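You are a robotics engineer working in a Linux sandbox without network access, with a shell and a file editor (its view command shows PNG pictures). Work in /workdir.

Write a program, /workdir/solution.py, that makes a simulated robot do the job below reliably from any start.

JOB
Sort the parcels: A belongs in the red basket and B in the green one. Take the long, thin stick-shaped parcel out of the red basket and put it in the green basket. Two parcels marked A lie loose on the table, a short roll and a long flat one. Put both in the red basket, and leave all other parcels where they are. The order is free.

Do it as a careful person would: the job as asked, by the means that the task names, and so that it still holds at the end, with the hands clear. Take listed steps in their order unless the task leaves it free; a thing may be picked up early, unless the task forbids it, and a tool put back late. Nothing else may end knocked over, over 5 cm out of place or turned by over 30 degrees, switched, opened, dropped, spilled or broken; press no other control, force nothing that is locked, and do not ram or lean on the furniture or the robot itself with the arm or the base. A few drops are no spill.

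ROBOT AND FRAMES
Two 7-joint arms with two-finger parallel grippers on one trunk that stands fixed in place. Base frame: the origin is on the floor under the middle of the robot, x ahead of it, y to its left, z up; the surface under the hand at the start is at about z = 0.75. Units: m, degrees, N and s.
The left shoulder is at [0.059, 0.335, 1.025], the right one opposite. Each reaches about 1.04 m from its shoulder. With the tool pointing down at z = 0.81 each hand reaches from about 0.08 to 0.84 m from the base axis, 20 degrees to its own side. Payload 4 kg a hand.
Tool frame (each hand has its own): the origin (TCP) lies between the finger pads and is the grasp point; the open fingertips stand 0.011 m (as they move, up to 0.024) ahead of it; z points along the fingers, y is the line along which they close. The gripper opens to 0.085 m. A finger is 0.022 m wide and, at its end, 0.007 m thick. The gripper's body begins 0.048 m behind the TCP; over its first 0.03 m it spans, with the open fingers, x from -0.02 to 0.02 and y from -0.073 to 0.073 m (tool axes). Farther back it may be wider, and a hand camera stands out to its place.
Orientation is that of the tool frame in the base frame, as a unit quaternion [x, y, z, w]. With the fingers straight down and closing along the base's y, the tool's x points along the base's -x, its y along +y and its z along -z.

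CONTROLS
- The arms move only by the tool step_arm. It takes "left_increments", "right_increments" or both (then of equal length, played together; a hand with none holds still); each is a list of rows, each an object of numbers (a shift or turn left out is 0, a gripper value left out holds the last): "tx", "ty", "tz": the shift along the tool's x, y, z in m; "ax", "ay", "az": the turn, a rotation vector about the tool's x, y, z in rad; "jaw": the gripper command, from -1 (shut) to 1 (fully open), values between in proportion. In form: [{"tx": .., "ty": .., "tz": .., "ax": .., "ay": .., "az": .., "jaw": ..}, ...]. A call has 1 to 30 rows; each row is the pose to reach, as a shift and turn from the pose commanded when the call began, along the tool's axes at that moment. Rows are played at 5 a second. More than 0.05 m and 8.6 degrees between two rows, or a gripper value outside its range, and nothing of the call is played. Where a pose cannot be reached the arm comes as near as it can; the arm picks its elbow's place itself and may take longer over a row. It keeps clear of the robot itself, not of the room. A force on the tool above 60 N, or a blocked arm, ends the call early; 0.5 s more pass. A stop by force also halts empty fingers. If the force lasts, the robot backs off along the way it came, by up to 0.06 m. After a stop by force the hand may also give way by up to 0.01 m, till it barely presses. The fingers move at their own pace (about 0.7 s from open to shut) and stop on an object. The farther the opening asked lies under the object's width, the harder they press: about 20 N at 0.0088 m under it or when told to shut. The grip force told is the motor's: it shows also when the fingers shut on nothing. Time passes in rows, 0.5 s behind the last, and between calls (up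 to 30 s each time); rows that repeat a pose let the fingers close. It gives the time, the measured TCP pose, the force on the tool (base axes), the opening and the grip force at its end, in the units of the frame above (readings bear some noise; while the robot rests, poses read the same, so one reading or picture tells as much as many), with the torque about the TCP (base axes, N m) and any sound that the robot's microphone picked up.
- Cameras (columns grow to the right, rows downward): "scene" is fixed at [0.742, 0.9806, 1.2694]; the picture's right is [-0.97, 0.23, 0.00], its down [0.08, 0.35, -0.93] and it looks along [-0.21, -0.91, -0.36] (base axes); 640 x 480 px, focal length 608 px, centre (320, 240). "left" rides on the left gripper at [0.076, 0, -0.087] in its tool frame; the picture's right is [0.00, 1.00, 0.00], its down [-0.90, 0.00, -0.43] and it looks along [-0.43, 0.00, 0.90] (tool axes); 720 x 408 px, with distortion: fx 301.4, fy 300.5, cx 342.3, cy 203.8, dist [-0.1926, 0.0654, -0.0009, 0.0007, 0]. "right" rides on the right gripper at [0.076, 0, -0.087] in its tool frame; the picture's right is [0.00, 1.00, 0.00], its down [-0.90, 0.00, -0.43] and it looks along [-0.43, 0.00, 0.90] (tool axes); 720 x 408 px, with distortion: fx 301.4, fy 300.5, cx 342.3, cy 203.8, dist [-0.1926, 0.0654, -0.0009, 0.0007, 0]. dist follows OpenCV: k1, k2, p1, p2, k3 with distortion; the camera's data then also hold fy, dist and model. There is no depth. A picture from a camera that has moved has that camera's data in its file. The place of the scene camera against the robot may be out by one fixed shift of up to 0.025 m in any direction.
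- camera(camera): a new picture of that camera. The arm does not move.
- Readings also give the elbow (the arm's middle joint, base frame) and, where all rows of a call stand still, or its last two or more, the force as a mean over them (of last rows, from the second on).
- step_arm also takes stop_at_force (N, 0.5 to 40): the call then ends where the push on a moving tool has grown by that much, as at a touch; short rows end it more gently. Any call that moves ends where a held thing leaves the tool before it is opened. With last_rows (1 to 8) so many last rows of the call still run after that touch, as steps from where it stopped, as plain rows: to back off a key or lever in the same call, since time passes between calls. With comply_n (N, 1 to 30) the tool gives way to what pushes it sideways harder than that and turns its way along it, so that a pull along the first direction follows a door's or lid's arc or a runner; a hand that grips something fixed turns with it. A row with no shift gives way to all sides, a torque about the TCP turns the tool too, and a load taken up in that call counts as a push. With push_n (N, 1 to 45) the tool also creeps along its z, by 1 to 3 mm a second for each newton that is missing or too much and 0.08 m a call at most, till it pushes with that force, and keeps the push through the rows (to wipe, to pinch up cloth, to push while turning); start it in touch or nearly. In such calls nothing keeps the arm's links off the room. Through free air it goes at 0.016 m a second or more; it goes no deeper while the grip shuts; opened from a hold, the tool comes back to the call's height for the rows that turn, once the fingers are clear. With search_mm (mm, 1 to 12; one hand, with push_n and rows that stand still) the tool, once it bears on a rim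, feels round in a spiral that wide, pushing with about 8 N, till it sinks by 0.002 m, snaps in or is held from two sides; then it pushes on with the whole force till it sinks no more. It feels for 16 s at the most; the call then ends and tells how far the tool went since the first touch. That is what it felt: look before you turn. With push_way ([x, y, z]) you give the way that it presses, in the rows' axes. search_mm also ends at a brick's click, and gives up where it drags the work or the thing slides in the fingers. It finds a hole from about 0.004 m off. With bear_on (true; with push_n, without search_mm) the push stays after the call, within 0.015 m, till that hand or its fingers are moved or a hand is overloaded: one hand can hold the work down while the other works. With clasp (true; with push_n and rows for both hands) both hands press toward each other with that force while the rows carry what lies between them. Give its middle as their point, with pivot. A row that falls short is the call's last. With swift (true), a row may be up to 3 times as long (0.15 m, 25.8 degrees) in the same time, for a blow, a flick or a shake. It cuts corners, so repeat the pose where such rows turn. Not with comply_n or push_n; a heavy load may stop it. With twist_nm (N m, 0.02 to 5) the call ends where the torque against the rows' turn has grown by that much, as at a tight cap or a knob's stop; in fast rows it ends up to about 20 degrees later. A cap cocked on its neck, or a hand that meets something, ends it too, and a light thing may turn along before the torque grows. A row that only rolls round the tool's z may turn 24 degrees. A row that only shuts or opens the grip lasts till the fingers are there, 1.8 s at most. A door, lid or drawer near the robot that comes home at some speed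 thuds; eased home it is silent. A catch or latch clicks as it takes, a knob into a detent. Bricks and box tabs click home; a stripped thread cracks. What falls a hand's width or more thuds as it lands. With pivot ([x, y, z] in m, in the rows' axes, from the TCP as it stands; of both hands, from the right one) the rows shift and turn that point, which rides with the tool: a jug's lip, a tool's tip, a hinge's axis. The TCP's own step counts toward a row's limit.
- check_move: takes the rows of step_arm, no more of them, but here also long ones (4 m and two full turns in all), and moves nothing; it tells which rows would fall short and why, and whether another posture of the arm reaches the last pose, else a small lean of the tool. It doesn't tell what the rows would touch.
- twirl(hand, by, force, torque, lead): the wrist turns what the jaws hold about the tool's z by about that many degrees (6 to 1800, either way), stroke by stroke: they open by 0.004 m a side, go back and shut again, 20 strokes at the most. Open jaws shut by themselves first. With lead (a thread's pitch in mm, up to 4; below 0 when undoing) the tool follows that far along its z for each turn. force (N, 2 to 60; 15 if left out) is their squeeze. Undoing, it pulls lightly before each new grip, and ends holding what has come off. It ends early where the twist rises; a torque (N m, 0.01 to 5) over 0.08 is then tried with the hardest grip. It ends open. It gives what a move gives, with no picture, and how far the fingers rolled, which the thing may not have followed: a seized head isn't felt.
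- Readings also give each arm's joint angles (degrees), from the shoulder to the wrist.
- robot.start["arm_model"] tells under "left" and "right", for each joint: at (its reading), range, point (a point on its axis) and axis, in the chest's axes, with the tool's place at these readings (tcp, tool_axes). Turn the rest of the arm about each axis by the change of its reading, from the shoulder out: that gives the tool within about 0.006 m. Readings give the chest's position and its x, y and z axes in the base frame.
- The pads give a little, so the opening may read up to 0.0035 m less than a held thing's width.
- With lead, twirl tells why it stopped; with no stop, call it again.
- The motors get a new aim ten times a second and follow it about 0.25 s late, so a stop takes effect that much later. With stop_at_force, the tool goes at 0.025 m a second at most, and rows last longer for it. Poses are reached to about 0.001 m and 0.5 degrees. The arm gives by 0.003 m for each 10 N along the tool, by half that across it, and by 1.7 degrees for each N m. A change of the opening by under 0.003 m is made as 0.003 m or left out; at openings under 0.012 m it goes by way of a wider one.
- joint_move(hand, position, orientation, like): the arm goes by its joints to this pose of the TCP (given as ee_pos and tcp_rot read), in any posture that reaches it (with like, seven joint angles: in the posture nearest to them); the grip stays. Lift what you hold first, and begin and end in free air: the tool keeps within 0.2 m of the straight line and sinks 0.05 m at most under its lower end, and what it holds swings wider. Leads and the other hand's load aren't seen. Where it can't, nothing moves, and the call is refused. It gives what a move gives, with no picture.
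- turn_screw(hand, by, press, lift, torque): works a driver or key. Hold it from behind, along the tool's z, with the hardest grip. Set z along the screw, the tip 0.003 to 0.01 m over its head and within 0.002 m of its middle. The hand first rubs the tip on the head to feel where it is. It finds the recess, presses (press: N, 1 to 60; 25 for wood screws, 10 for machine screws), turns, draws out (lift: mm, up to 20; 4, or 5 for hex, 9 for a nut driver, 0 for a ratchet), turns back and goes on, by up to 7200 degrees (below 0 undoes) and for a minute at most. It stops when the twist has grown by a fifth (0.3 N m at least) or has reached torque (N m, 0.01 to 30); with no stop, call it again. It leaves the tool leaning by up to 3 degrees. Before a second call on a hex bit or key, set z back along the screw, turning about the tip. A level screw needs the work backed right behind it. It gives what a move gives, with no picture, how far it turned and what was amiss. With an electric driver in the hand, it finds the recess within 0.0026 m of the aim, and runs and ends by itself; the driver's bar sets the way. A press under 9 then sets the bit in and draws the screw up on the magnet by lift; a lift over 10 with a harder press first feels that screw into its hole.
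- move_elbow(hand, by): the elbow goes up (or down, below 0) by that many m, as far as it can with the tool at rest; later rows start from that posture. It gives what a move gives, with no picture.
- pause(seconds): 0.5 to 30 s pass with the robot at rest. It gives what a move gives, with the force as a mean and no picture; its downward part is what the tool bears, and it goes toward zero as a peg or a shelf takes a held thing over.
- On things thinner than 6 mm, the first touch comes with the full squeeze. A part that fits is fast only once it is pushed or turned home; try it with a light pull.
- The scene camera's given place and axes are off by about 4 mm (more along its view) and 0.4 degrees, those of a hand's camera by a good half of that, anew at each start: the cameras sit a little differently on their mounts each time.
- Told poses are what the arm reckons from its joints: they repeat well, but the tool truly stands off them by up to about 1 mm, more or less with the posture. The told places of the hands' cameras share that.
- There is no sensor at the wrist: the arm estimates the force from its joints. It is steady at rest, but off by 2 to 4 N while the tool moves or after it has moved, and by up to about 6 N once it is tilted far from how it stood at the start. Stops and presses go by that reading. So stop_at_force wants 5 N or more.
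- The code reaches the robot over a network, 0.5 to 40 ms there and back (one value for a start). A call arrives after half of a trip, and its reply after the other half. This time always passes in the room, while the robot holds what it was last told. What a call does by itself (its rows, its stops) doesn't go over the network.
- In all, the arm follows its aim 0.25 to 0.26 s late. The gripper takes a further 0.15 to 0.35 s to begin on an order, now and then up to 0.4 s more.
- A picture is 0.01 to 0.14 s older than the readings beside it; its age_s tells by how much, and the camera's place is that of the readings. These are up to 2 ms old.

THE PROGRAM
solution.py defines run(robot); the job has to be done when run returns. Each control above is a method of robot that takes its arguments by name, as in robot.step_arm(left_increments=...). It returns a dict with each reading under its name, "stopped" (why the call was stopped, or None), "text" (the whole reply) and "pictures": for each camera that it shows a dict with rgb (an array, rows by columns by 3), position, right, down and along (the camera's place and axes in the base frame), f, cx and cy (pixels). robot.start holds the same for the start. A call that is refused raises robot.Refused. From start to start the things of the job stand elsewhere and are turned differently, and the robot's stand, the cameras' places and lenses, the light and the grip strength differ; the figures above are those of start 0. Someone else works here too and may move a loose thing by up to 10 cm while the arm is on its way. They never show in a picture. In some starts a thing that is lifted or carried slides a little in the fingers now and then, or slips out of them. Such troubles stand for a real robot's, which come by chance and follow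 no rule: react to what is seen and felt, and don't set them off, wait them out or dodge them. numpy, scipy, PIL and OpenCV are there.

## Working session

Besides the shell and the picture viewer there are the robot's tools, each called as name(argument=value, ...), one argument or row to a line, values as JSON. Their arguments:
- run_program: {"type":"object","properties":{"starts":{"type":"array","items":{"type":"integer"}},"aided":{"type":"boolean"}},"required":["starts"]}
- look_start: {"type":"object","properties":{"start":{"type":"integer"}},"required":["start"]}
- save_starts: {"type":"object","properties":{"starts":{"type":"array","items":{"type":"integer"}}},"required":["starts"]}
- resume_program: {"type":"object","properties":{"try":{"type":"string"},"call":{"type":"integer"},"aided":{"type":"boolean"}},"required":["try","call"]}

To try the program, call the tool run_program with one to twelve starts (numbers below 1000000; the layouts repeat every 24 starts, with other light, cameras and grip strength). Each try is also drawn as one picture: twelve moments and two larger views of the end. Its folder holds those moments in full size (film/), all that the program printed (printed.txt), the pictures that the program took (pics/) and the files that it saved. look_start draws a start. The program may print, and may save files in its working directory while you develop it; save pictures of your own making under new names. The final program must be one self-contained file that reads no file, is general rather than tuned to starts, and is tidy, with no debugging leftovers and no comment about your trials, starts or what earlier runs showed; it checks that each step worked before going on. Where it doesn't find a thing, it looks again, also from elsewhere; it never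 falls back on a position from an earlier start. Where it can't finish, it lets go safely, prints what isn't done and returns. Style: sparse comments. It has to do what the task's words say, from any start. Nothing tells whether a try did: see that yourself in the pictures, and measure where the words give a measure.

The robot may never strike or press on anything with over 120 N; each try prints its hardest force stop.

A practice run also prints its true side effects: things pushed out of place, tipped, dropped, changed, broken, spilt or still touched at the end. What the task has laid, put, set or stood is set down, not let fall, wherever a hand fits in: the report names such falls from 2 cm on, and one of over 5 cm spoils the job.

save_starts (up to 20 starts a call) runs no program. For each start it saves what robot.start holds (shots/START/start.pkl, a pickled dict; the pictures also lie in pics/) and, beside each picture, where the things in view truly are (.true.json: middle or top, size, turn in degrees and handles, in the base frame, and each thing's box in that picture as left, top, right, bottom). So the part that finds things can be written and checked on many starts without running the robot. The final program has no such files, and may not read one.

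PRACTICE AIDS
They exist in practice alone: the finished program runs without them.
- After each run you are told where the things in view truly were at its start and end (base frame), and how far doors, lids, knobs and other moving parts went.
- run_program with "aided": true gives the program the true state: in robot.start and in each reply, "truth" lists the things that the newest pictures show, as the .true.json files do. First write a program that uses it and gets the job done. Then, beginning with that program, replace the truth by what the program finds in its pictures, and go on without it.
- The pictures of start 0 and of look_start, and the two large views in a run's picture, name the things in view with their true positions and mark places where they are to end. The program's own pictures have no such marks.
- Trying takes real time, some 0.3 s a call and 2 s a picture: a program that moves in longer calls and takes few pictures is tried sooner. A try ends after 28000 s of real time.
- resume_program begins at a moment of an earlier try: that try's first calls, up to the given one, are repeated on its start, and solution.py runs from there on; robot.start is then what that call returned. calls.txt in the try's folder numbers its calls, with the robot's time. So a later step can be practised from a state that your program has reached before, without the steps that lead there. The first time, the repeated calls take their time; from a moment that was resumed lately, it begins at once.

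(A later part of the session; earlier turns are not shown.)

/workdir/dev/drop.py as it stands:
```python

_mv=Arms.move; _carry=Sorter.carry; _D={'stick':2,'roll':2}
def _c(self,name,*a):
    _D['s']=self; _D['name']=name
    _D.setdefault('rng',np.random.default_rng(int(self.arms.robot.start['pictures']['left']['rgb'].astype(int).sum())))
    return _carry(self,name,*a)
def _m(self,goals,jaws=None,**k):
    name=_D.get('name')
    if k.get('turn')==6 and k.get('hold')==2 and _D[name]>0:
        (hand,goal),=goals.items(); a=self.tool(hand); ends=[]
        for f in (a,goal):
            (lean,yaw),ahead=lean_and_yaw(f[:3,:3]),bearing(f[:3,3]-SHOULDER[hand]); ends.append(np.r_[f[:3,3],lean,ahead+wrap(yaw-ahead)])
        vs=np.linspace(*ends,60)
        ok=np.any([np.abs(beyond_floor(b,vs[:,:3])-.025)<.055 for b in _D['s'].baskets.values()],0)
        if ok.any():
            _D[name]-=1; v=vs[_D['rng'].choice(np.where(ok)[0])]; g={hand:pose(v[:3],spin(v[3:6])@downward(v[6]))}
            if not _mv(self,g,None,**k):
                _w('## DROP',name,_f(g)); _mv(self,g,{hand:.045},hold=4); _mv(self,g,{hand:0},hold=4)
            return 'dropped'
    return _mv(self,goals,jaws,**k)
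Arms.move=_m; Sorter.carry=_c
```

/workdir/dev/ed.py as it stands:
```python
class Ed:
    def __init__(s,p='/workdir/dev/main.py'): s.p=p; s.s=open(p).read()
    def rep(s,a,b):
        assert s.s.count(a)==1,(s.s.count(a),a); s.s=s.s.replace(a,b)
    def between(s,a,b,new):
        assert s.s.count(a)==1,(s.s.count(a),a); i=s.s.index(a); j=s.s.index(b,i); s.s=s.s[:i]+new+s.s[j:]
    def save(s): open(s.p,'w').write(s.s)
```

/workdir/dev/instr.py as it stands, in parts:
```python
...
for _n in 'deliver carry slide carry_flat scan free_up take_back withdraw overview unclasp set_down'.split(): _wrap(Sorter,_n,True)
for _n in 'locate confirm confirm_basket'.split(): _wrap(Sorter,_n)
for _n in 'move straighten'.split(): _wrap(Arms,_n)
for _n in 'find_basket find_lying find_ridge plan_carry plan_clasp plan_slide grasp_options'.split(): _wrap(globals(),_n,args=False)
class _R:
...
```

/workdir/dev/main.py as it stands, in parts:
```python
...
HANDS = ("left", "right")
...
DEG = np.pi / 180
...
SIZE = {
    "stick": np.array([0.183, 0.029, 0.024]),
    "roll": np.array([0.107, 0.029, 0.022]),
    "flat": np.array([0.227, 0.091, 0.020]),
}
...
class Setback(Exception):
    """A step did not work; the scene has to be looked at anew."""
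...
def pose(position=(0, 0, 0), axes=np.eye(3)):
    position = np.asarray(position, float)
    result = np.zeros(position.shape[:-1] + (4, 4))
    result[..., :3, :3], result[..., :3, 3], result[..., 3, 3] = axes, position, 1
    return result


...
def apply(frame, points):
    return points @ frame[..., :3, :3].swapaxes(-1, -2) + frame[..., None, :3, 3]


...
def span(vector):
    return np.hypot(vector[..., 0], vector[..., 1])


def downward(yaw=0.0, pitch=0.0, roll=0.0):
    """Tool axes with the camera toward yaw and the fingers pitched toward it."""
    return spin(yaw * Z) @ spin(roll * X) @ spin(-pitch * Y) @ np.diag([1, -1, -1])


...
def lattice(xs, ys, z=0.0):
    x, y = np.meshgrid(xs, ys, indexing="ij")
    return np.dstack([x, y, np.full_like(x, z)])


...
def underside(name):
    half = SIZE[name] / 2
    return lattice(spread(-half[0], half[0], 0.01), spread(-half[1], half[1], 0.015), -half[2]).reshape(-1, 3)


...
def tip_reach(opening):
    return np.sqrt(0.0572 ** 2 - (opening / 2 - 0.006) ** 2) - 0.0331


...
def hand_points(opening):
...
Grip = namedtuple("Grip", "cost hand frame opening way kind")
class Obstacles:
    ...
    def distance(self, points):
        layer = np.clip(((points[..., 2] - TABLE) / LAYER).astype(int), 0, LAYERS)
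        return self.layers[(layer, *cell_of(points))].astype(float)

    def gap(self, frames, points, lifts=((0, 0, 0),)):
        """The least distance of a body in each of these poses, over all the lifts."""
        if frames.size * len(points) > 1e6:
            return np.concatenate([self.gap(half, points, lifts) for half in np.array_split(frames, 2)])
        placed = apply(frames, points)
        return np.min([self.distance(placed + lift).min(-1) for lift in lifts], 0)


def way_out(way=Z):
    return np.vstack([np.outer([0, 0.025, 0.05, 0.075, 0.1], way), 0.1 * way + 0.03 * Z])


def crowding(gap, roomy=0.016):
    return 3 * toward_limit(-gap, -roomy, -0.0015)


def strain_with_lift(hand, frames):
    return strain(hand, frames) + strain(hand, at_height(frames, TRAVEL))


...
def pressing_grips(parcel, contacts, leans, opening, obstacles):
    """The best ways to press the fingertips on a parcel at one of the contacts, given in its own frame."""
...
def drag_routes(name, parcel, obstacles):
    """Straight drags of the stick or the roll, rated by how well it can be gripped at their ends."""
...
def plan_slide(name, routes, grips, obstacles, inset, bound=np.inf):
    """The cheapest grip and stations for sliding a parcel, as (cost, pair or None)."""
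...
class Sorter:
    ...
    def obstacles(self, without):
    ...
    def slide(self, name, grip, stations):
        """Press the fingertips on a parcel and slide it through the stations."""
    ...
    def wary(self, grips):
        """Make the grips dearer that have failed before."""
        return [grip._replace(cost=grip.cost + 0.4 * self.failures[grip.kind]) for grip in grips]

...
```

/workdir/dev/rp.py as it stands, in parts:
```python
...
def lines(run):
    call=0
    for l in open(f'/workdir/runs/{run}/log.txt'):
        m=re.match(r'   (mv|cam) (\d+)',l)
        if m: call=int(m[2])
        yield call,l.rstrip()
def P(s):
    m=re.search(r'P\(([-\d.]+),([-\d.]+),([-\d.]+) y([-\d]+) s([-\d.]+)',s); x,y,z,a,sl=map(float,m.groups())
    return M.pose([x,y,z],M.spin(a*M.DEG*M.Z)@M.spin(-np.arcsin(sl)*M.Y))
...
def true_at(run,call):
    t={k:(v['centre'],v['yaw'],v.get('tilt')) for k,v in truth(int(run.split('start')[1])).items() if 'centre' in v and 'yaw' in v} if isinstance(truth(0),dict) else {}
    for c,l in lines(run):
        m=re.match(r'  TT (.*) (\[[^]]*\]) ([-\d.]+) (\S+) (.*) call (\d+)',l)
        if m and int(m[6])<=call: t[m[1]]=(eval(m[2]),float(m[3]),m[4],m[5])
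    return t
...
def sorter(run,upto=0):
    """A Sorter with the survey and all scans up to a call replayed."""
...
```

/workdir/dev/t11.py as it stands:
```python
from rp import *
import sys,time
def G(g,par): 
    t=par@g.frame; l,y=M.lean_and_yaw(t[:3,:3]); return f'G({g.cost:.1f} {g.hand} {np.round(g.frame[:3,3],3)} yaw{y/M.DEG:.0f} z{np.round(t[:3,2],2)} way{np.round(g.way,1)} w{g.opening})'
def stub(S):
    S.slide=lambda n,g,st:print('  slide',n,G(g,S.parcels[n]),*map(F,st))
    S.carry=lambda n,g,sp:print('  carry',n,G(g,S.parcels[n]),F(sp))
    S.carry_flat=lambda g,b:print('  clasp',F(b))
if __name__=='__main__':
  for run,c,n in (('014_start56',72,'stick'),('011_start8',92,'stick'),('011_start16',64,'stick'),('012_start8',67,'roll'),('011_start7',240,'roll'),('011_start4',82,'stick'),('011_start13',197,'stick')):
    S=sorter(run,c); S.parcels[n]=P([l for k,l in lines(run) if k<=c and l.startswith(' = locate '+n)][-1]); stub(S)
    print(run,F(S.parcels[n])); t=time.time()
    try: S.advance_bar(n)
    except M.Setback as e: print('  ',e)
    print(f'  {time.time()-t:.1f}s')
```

View /tmp/v.png

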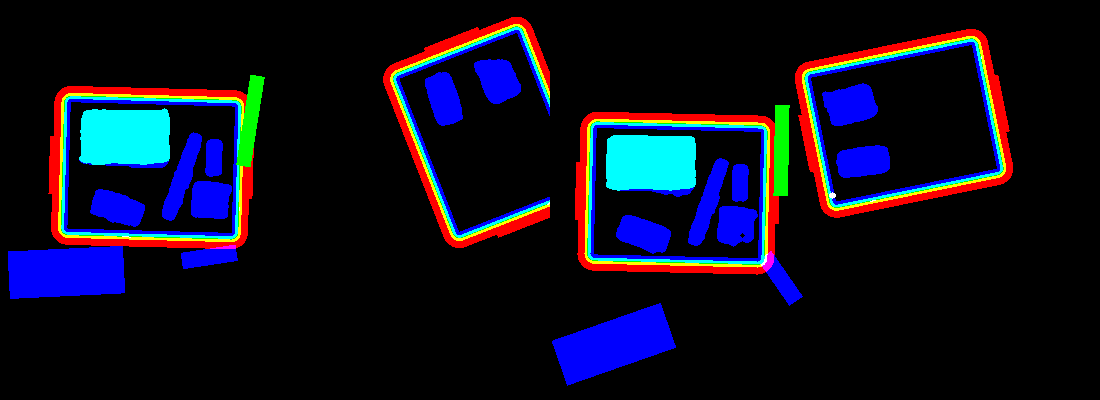

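```bash
cd /workdir/dev; python3 - <<'E'
from ed import Ed
e=Ed()
e.rep('else beyond < inner + 0.012','else beyond < inner + 0.008')
e.between('def pressing_grips(','def drag_routes(','''def pressing_grips(parcel, contacts, leans, opening, obstacles):
    """The best ways to press the fingertips on a parcel at one of the contacts, given in its own frame."""
    frames, costs, kinds = [], [], []
    for facing, pitch, roll in leans:
        axes = downward(facing * DEG, pitch * DEG, roll * DEG)
        frames.append(pose(contacts - axes @ (-0.009 * np.sign(pitch), 0.006 * np.sign(roll), tip_reach(opening)), axes))
        costs.append((pitch / 30) ** 2 + (roll / 30) ** 2 + span(contacts / (0.05, 0.025, 1)) ** 2)
        kinds += [(*contact, pitch) for contact in contacts]
    frames, costs, shape, grips = np.concatenate(frames), np.concatenate(costs), hand_points(opening), []
    for hand in HANDS:
        strains = strain_with_lift(hand, parcel @ frames)
        reached = np.flatnonzero(np.isfinite(strains))
        tools = parcel @ frames[reached]
        upright = obstacles.gap(tools, shape, way_out())
        axial = np.min([obstacles.gap(tools, shape - back * Z, [up * Z]) for back, _, up in way_out(X)], 0)
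        ways = np.where((np.minimum(axial, 0.02) > upright)[:, None], -tools[:, :3, 2], Z)
        totals = costs[reached] + crowding(np.maximum(upright, axial), 0.02) / 2
        grips += [Grip(totals[k], hand, frames[reached[k]], opening, ways[k], (hand, *kinds[reached[k]]))
                  for k in np.argsort(totals + strains[reached])[:80] if np.isfinite(totals[k])]
    return grips


''')
e.between('        parcel, bound, best = self.parcels[name], np.inf, None\n        routes','        self.astray.add(name)\n        self.slide','''        parcel, (length, _, height) = self.parcels[name], SIZE[name]
        contacts = lattice(np.linspace(-1, 1, 7) * (length / 2 - 0.014), [0.0], height / 2)[:, 0]
        leans = itertools.product(range(0, 360, 15), (0, -8, 8, -17, 17, -28, 28, 40), (0, -8, 8, -17, 17, -28, 28, -38, 38))
        grips = self.wary(pressing_grips(parcel, contacts, leans, 0.0, obstacles))
        plan = plan_slide(name, drag_routes(name, parcel, obstacles), grips, obstacles, self.inset)
        if plan is None:
            raise Setback("no hand can get at it")
        self.failures[plan[0].kind] += 2
''')
e.rep('self.slide(name, *best)','self.slide(name, *plan)')
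e.rep('''def plan_slide(name, routes, grips, obstacles, inset, bound=np.inf):
    """The cheapest grip and stations for sliding a parcel, as (cost, pair or None)."""
    outline, rated, best = underside(name) + 0.006 * Z, [], None''','''def plan_slide(name, routes, grips, obstacles, inset):
    """The cheapest pair of grip and stations for sliding a parcel, or None."""
    outline, rated, bound, best = underside(name) + 0.006 * Z, [], np.inf, None''')
e.rep('''            bound, best = total, (grip, stations)
    return bound, best''','''            bound, best = total, (grip, stations)
    return best''')
e.rep('_, plan = plan_slide("flat"','plan = plan_slide("flat"')
e.save()
E
python3 t11.py
```

```text
014_start56 (0.857,-0.052,0.762 y171 s0.00)
  slide stick G(3.7 right [-0.046  0.008  0.036] yaw91 z[ 0.46  0.58 -0.68] way[-0.5 -0.6  0.7] w0.0) (0.765,-0.144,0.762 y171 s0.00)
  2.1s
011_start8 (0.798,0.010,0.785 y173 s0.22)
  slide stick G(1.6 left [ 0.01  -0.003  0.034] yaw69 z[ 0.38 -0.21 -0.9 ] way[0. 0. 1.] w0.0) (0.798,0.050,0.785 y173 s0.22)
  2.0s
011_start16 (0.798,-0.014,0.762 y-1 s0.00)
   no hand can get at it
  3.4s
012_start8 (0.583,0.034,0.761 y99 s0.00)
  slide roll G(0.9 right [0.001 0.003 0.036] yaw-6 z[ 0.47 -0.05 -0.88] way[-0.5  0.   0.9] w0.0) (0.505,0.079,0.761 y99 s0.00)
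  5.6s
011_start7 (0.584,0.211,0.761 y74 s0.00)
  slide roll G(0.5 left [-0.01  -0.001  0.037] yaw-2 z[ 0.29  0.13 -0.95] way[-0.3 -0.1  0.9] w0.0) (0.519,0.098,0.761 y74 s0.00)
  4.6s
011_start4 (0.812,0.050,0.777 y36 s-0.15)
  carry stick G(6.3 right [0.024 0.    0.017] yaw36 z[ 0.45  0.32 -0.84] way[0. 0. 1.] w0.056) (0.680,-0.400,0.766 y60 s0.00)
  1.5s
011_start13 (0.648,-0.283,0.871 y36 s0.07)
  carry stick G(3.3 right [-0.049  0.     0.018] yaw36 z[ 0.43  0.31 -0.85] way[0. 0. 1.] w0.066) (0.786,-0.462,0.766 y40 s0.00)
  1.5s
```

```bash
cd /workdir/dev; cat > t13.py <<'E'
from t11 import *
from main import *
for run,c,n in (('011_start16',64,'stick'),):
    S=sorter(run,c); par=S.parcels[n]=P([l for k,l in lines(run) if k<=c and l.startswith(' = locate '+n)][-1]); ob=S.obstacles(n)
    contacts = lattice(np.linspace(-1, 1, 7) * (.183 / 2 - 0.014), [0.0], .012)[:, 0]
    leans = list(itertools.product(range(0, 360, 15), (0, -8, 8, -17, 17, -28, 28, 40), (0, -8, 8, -17, 17, -28, 28, -38, 38)))
    gs=pressing_grips(par,contacts,leans,0,ob); print(len(gs),[G(g,par) for g in gs[:3]])
    rows=[]
    for a,(yaw,p,r) in itertools.product(contacts[:3],leans):
        ax=downward(yaw*DEG,p*DEG,r*DEG); t=par@pose(a-ax@(-.009*np.sign(p),.006*np.sign(r),tip_reach(0)),ax); rows.append((a[0],yaw,p,r,t))
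    T=np.array([r[4] for r in rows]); pts=hand_points(0); d=ob.distance(apply(T,pts)); n0=(d<.0015).sum(1)
    for h in HANDS:
        s=strain_with_lift(h,T)
        for k in np.argsort(s*.1+n0)[:3]: print(h,rows[k][:4],s[k].round(1),n0[k],pts[d[k]<.0015][:3].round(3).tolist(),apply(T[k],pts)[d[k]<.0015][:3,2].round(3))
E
python3 t13.py
```

```text
0 []
left (np.float64(-0.0775), 255, -28, 28) 0.0 2 [[0.068, -0.016, -0.102], [0.096, -0.016, -0.078]] [0.858 0.828]
left (np.float64(-0.0775), 75, 28, -28) 1.1 2 [[-0.056, 0.016, -0.09], [-0.056, 0.016, -0.102]] [0.854 0.863]
left (np.float64(-0.0775), 255, -28, 38) 0.0 3 [[-0.038, 0.04, -0.097], [-0.038, 0.04, -0.106], [-0.056, 0.016, -0.09]] [0.854 0.861 0.871]
right (np.float64(-0.0775), 75, 28, -28) 1.5 2 [[-0.056, 0.016, -0.09], [-0.056, 0.016, -0.102]] [0.854 0.863]
right (np.float64(-0.0775), 255, -28, 28) 1.9 2 [[0.068, -0.016, -0.102], [0.096, -0.016, -0.078]] [0.858 0.828]
right (np.float64(-0.0775), 75, 28, -38) 2.8 2 [[0.038, -0.04, -0.097], [0.038, -0.04, -0.106]] [0.854 0.861]
```

```bash
cd /workdir/dev; python3 -m pyflakes main.py 2>/dev/null; sed -i "s/for _n in 'locate confirm confirm_basket'.split()/for _n in 'locate confirm confirm_basket doubt seek_around seek_in_basket'.split()/; s/plan_slide grasp_options'/plan_slide grasp_options shows_wood'/" instr.py; cat main.py instr.py drop.py > ../solution.py
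cat > sm.py <<'E'
# short story of a run
import sys,re,glob,os
from rp import lines,true_at
for a in sys.argv[1:]:
  for d in sorted(glob.glob(f'/workdir/runs/{a}')):
    run=os.path.basename(d); o=[]
    for c,l in lines(run):
        m=re.match(r' = locate (\w+) -> (None|P\((.*)\))',l)
        if m:
            s=f"L{m[1][0]} {m[3]}"
            if not m[3]: s+=f'@{c} '+str([v[:3] for k,v in true_at(run,c).items() if m[1] in k and 'small' not in k])
        elif re.match(r'## (DROP|carry|slide|take_back|overview)',l): s=l.split()[1].replace('overview','ov')
        elif l.startswith('!!') and 'dropped' not in l: s='!'+re.sub(r'.*?(Setback|(?=\w+Error)|(?=refused))','',l,1)[:48]+f'@{c}'
        elif l.startswith(' = doubt'): s='refuted'
        elif l.startswith('END'): s=l[l.index('cpu'):]
        else: continue
        s=re.sub(r' s-?0.00','',s); s=re.sub(r'\b0\.','.',s); s=re.sub(r',\.76\d','',s)
        if 'no hand can get' in s and len(o)>2 and 'no hand can get' in o[-2]: o.pop(); continue
        o.append(s)
    print(run[4:]+':','|'.join(o[1:]))
E
```

```text
(no output)
```

run_program(
  starts=[8],
  aided=true,
)

```text
start 8: the program ran to its end; ended at 486 s after 281 calls; force stops 0; side effects: parcel roll was dropped, not set down; short roll parcel was let fall 15 cm into its place; picture: runs/015_start8/film.png
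truly, at the start (base frame, m): thin stick parcel middle [0.744, 0.084, 0.766], turned -20.0 degrees; long flat parcel middle [0.55, 0.315, 0.76], turned -87.0 degrees; red basket top [0.763, 0.146, 0.754], turned -91.0 degrees; short roll parcel middle [0.583, 0.032, 0.761], turned -81.0 degrees
truly, at the end (base frame, m): thin stick parcel middle [0.834, -0.558, 0.766], turned 143.0 degrees; long flat parcel middle [0.701, 0.158, 0.785], turned -93.0 degrees; red basket top [0.762, 0.146, 0.754], turned -91.0 degrees; short roll parcel middle [0.68, 0.115, 0.765], turned 48.0 degrees
truly, parts that move: right drawer of the table slides from 0 (shut) to 310 (open) mm: 0 at the start, 0 to 0 on the way, 0 at the end; left drawer of the table slides from 0 (shut) to 310 (open) mm: 0 at the start, 0 to 0 on the way, 0 at the end
All three parcels are in their baskets.
```

```bash
cd /workdir/dev; python3 sm.py '015*'
```

```text
start8: Ls .742,.083 y-19|carry|DROP|Ls .759,.091 y-21|carry|DROP|ov|Ls .756,.097 y-24|carry|Ls .470,.042 y-75|carry|Ls .836,-.559 y-38|Lr .582,.033 y-82|slide|Lr .499,.080 y-81|carry|DROP|Lr .482,-.006 y5|carry|DROP|Lr .677,.114 y48|Lf .550,.314 y-87|slide|Lf .531,.255 y86|carry_flat|Lf .697,.155,.787 y86|cpu 79 MB 272
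```

run_program(
  starts=[0,2,5,6,9,10,12,14,15,17],
  aided=true,
)

```text
start 0: the program ran to its end; ended at 601 s after 360 calls; force stops 0; side effects: parcel roll was dropped, not set down; short roll parcel was let fall 12 cm into its place; picture: runs/016_start0/film.png
truly, at the start (base frame, m): thin stick parcel middle [0.744, 0.134, 0.766], turned -20.0 degrees; green basket top [0.876, -0.257, 0.754], turned -131.0 degrees; long flat parcel middle [0.402, 0.092, 0.76], turned -83.0 degrees; red basket top [0.763, 0.195, 0.754], turned -91.0 degrees; short roll parcel middle [0.537, -0.15, 0.761], turned -106.0 degrees
truly, at the end (base frame, m): thin stick parcel middle [0.823, -0.279, 0.769], turned -161.0 degrees; green basket top [0.874, -0.253, 0.754], turned -132.0 degrees; long flat parcel middle [0.716, 0.231, 0.775], turned -92.0 degrees; red basket top [0.763, 0.195, 0.754], turned -91.0 degrees; short roll parcel middle [0.679, 0.081, 0.797], turned -52.0 degrees
All three parcels are in their baskets.

start 2: the program ran to its end; ended at 691 s after 406 calls; force stops 0; side effects: none; picture: runs/016_start2/film.png
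truly, at the start (base frame, m): thin stick parcel middle [0.694, 0.184, 0.766], turned -20.0 degrees; green basket top [0.622, -0.364, 0.754], turned -20.0 degrees; long flat parcel middle [0.389, 0.433, 0.76], turned 88.0 degrees; red basket top [0.713, 0.245, 0.754], turned -91.0 degrees; short roll parcel middle [0.479, -0.006, 0.761], turned -108.0 degrees; small flat parcel middle [0.63, 0.313, 0.761], turned -109.0 degrees; red basket middle [0.713, 0.245, 0.81], turned -91.0 degrees; big parcel middle [0.774, 0.297, 0.786], turned -92.0 degrees; square parcel middle [0.648, 0.126, 0.77], turned -96.0 degrees
truly, at the end (base frame, m): thin stick parcel middle [0.645, -0.361, 0.769], turned -90.0 degrees; green basket top [0.622, -0.364, 0.754], turned -20.0 degrees; long flat parcel middle [0.653, 0.267, 0.784], turned 88.0 degrees; red basket top [0.713, 0.245, 0.754], turned -91.0 degrees; short roll parcel middle [0.666, 0.209, 0.765], turned -30.0 degrees; parcel 4253 8915 middle [0.513, -0.386, 0.771], turned -22.0 degrees; green basket middle [0.622, -0.364, 0.81], turned -20.0 degrees; parcel 2041 4531 middle [0.552, -0.278, 0.775], turned -15.0 degrees; small flat parcel middle [0.632, 0.32, 0.761], turned -111.0 degrees
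All three parcels are in their baskets.

start 5: the program ran to its end; ended at 583 s after 334 calls; force stops 0; side effects: parcel roll was dropped, not set down; short roll parcel was let fall 13 cm into its place; picture: runs/016_start5/film.png
truly, at the start (base frame, m): thin stick parcel middle [0.744, 0.134, 0.766], turned -20.0 degrees; green basket top [0.751, -0.323, 0.754], turned -161.0 degrees; long flat parcel middle [0.473, 0.507, 0.76], turned 60.0 degrees; red basket top [0.763, 0.195, 0.754], turned -91.0 degrees; short roll parcel middle [0.678, -0.059, 0.761], turned 52.0 degrees; small flat parcel middle [0.68, 0.263, 0.761], turned -109.0 degrees; left drawer of the table middle [0.548, 0.31, 0.655], slid to 0.0 (shut 0.0, open 0.31); red basket middle [0.763, 0.195, 0.81], turned -91.0 degrees
truly, at the end (base frame, m): thin stick parcel middle [0.692, -0.328, 0.766], turned -110.0 degrees; long flat parcel middle [0.696, 0.214, 0.785], turned 87.0 degrees; red basket top [0.762, 0.195, 0.754], turned -91.0 degrees; short roll parcel middle [0.654, 0.108, 0.765], turned 80.0 degrees
truly, parts that move: left drawer of the table slides from 0 (shut) to 310 (open) mm: 0 at the start, 0 to 0 on the way, 0 at the end; right drawer of the table slides from 0 (shut) to 310 (open) mm: 0 at the start, 0 to 0 on the way, 0 at the end
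All three parcels are in their baskets.

start 6: the program ran to its end; ended at 404 s after 225 calls; force stops 0; side effects: parcel roll was dropped, not set down; short roll parcel was let fall 15 cm into its place; picture: runs/016_start6/film.png
truly, at the start (base frame, m): thin stick parcel middle [0.794, 0.184, 0.766], turned -20.0 degrees; green basket top [0.902, -0.195, 0.754], turned -59.0 degrees; long flat parcel middle [0.473, 0.454, 0.76], turned -77.0 degrees; red basket top [0.813, 0.245, 0.754], turned -91.0 degrees; short roll parcel middle [0.58, 0.149, 0.761], turned 75.0 degrees; small flat parcel middle [0.73, 0.313, 0.761], turned -109.0 degrees
truly, at the end (base frame, m): thin stick parcel middle [0.922, -0.226, 0.766], turned 0.0 degrees; green basket top [0.902, -0.195, 0.754], turned -59.0 degrees; long flat parcel middle [0.744, 0.27, 0.784], turned -89.0 degrees; red basket top [0.813, 0.245, 0.754], turned -91.0 degrees
All three parcels are in their baskets.

start 9: the program ran to its end; ended at 327 s after 192 calls; force stops 0; side effects: parcel stick was dropped, not set down; parcel roll was dropped, not set down; thin stick parcel was let fall 14 cm into its place; short roll parcel was let fall 11 cm into its place; picture: runs/016_start9/film.png
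truly, at the start (base frame, m): thin stick parcel middle [0.694, 0.084, 0.766], turned -20.0 degrees; green basket top [0.671, -0.537, 0.754], turned -92.0 degrees; long flat parcel middle [0.434, -0.14, 0.76], turned 101.0 degrees; red basket top [0.713, 0.145, 0.754], turned -91.0 degrees; short roll parcel middle [0.463, -0.506, 0.761], turned 95.0 degrees; square parcel middle [0.648, 0.026, 0.77], turned -96.0 degrees; red basket middle [0.713, 0.145, 0.81], turned -91.0 degrees; tiny parcel middle [0.734, 0.019, 0.761], turned -2.0 degrees; small flat parcel middle [0.63, 0.213, 0.761], turned -109.0 degrees; big parcel middle [0.774, 0.197, 0.786], turned -92.0 degrees
truly, at the end (base frame, m): thin stick parcel middle [0.677, -0.386, 0.766], turned -3.0 degrees; green basket top [0.671, -0.536, 0.754], turned -92.0 degrees; long flat parcel middle [0.65, 0.168, 0.784], turned 88.0 degrees; red basket top [0.712, 0.145, 0.754], turned -91.0 degrees; short roll parcel middle [0.632, 0.004, 0.797], turned 160.0 degrees; parcel 4253 8915 middle [0.611, -0.458, 0.771], turned -94.0 degrees; green basket middle [0.671, -0.536, 0.81], turned -92.0 degrees; parcel 2041 4531 middle [0.733, -0.467, 0.775], turned -97.0 degrees
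All three parcels are in their baskets.

start 10: the program ran to its end; ended at 1907 s after 1065 calls; force stops 0; side effects: parcel stick was dropped, not set down; parcel flat was dropped, not set down; thin stick parcel was let fall 13 cm into its place; long flat parcel was let fall 6 cm into its place; picture: runs/016_start10/film.png
truly, at the start (base frame, m): thin stick parcel middle [0.694, 0.184, 0.766], turned -20.0 degrees; green basket top [0.81, -0.153, 0.754], turned 91.0 degrees; long flat parcel middle [0.382, 0.582, 0.76], turned 138.0 degrees; red basket top [0.713, 0.245, 0.754], turned -91.0 degrees; short roll parcel middle [0.446, 0.03, 0.761], turned -36.0 degrees
truly, at the end (base frame, m): thin stick parcel middle [0.716, 0.098, 0.766], turned -3.0 degrees; long flat parcel middle [0.668, 0.277, 0.784], turned 93.0 degrees; red basket top [0.713, 0.245, 0.754], turned -91.0 degrees; short roll parcel middle [0.471, 0.063, 0.761], turned -66.0 degrees; small flat parcel middle [0.63, 0.312, 0.761], turned -107.0 degrees
truly, parts that move: right drawer of the table slides from 0 (shut) to 310 (open) mm: 0 at the start, 0 to 0 on the way, 0 at the end; left drawer of the table slides from 0 (shut) to 310 (open) mm: 0 at the start, 0 to 0 on the way, 0 at the end
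Not done: the stick parcel is not in the green basket (it has moved).
Not done: the roll parcel is not in the red basket (stopped in row 11 (right hand): the held thing left the tool; the commanded pose is now the measured one).

start 12: the program ran to its end; ended at 464 s after 278 calls; force stops 0; side effects: parcel roll was dropped, not set down; short roll parcel was let fall 13 cm into its place; picture: runs/016_start12/film.png
truly, at the start (base frame, m): thin stick parcel middle [0.794, 0.084, 0.766], turned -20.0 degrees; green basket top [0.769, -0.386, 0.754], turned 0.0 degrees; long flat parcel middle [0.499, 0.286, 0.76], turned 31.0 degrees; red basket top [0.813, 0.145, 0.754], turned -91.0 degrees; short roll parcel middle [0.528, 0.02, 0.761], turned 55.0 degrees
truly, at the end (base frame, m): thin stick parcel middle [0.79, -0.39, 0.766], turned -99.0 degrees; green basket top [0.769, -0.386, 0.754], turned 0.0 degrees; long flat parcel middle [0.744, 0.167, 0.784], turned 90.0 degrees; red basket top [0.813, 0.145, 0.754], turned -91.0 degrees; short roll parcel middle [0.732, 0.107, 0.765], turned -45.0 degrees; parcel 4253 8915 middle [0.674, -0.443, 0.771], turned -3.0 degrees; parcel 2041 4531 middle [0.674, -0.328, 0.775], turned 4.0 degrees
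All three parcels are in their baskets.

start 14: the program ran to its end; ended at 742 s after 422 calls; force stops 0; side effects: none; picture: runs/016_start14/film.png
truly, at the start (base frame, m): thin stick parcel middle [0.744, 0.134, 0.766], turned -20.0 degrees; green basket top [0.838, -0.375, 0.754], turned 174.0 degrees; long flat parcel middle [0.491, 0.121, 0.76], turned 119.0 degrees; red basket top [0.763, 0.196, 0.754], turned -91.0 degrees; short roll parcel middle [0.444, -0.449, 0.761], turned 171.0 degrees
truly, at the end (base frame, m): thin stick parcel middle [0.782, -0.347, 0.766], turned -140.0 degrees; long flat parcel middle [0.7, 0.214, 0.785], turned 87.0 degrees; red basket top [0.763, 0.195, 0.754], turned -91.0 degrees; short roll parcel middle [0.724, 0.154, 0.765], turned 150.0 degrees
All three parcels are in their baskets.

start 15: the program ran to its end; ended at 454 s after 257 calls; force stops 0; side effects: parcel roll was dropped, not set down; short roll parcel was let fall 15 cm into its place; picture: runs/016_start15/film.png
truly, at the start (base frame, m): thin stick parcel middle [0.694, 0.184, 0.766], turned -20.0 degrees; green basket top [0.78, -0.265, 0.754], turned 117.0 degrees; long flat parcel middle [0.401, 0.515, 0.76], turned 20.0 degrees; red basket top [0.713, 0.245, 0.754], turned -91.0 degrees; short roll parcel middle [0.476, 0.237, 0.761], turned 80.0 degrees; small flat parcel middle [0.63, 0.313, 0.761], turned -109.0 degrees; red basket middle [0.713, 0.245, 0.81], turned -91.0 degrees
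truly, at the end (base frame, m): thin stick parcel middle [0.739, -0.181, 0.769], turned -140.0 degrees; green basket top [0.78, -0.266, 0.754], turned 117.0 degrees; long flat parcel middle [0.649, 0.262, 0.789], turned 86.0 degrees; red basket top [0.713, 0.245, 0.754], turned -91.0 degrees; short roll parcel middle [0.657, 0.202, 0.769], turned 38.0 degrees; small flat parcel middle [0.63, 0.316, 0.761], turned -107.0 degrees
All three parcels are in their baskets.

start 17: the program ran to its end; ended at 1359 s after 879 calls; force stops 0; side effects: thin stick parcel was let fall 3 cm into its place; picture: runs/016_start17/film.png
truly, at the start (base frame, m): thin stick parcel middle [0.744, 0.184, 0.766], turned -20.0 degrees; green basket top [0.842, -0.213, 0.754], turned -43.0 degrees; long flat parcel middle [0.508, 0.257, 0.76], turned -84.0 degrees; red basket top [0.763, 0.246, 0.754], turned -91.0 degrees; short roll parcel middle [0.457, 0.022, 0.761], turned -67.0 degrees; parcel 4253 8915 middle [0.734, -0.19, 0.771], turned -46.0 degrees
truly, at the end (base frame, m): thin stick parcel middle [0.674, -0.115, 0.885], turned -3.0 degrees; green basket top [0.842, -0.213, 0.754], turned -43.0 degrees; long flat parcel middle [0.731, 0.26, 0.782], turned -87.0 degrees; red basket top [0.776, 0.226, 0.754], turned -92.0 degrees; short roll parcel middle [0.706, 0.202, 0.765], turned 74.0 degrees
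truly, parts that move: right drawer of the table slides from 0 (shut) to 310 (open) mm: 0 at the start, 0 to 0 on the way, 0 at the end
Not done: the stick parcel is not in the green basket (no hand can get at it).
```

```bash
cd /workdir/dev; wc -l main.py; python3 sm.py '016_start10' | cut -c1-260 | head -150
```

```text
1346 main.py
start10: Ls .692,.184 y-19|carry|DROP|Ls .747,.087 y13|slide|!('it has moved') call 65@65|Ls .744,.091 y10|slide|!('it has moved') call 91@91|Ls .747,.086 y14|slide|Ls .721,.102 y2|slide|Ls .680,.098 y3|slide|!('it has moved') call 157@157|Ls .680,.098 y3|slid/workdir/dev/sm.py:13: DeprecationWarning: 'count' is passed as positional argument
  elif l.startswith('!!') and 'dropped' not in l: s='!'+re.sub(r'.*?(Setback|(?=\w+Error)|(?=refused))','',l,1)[:48]+f'@{c}'
```

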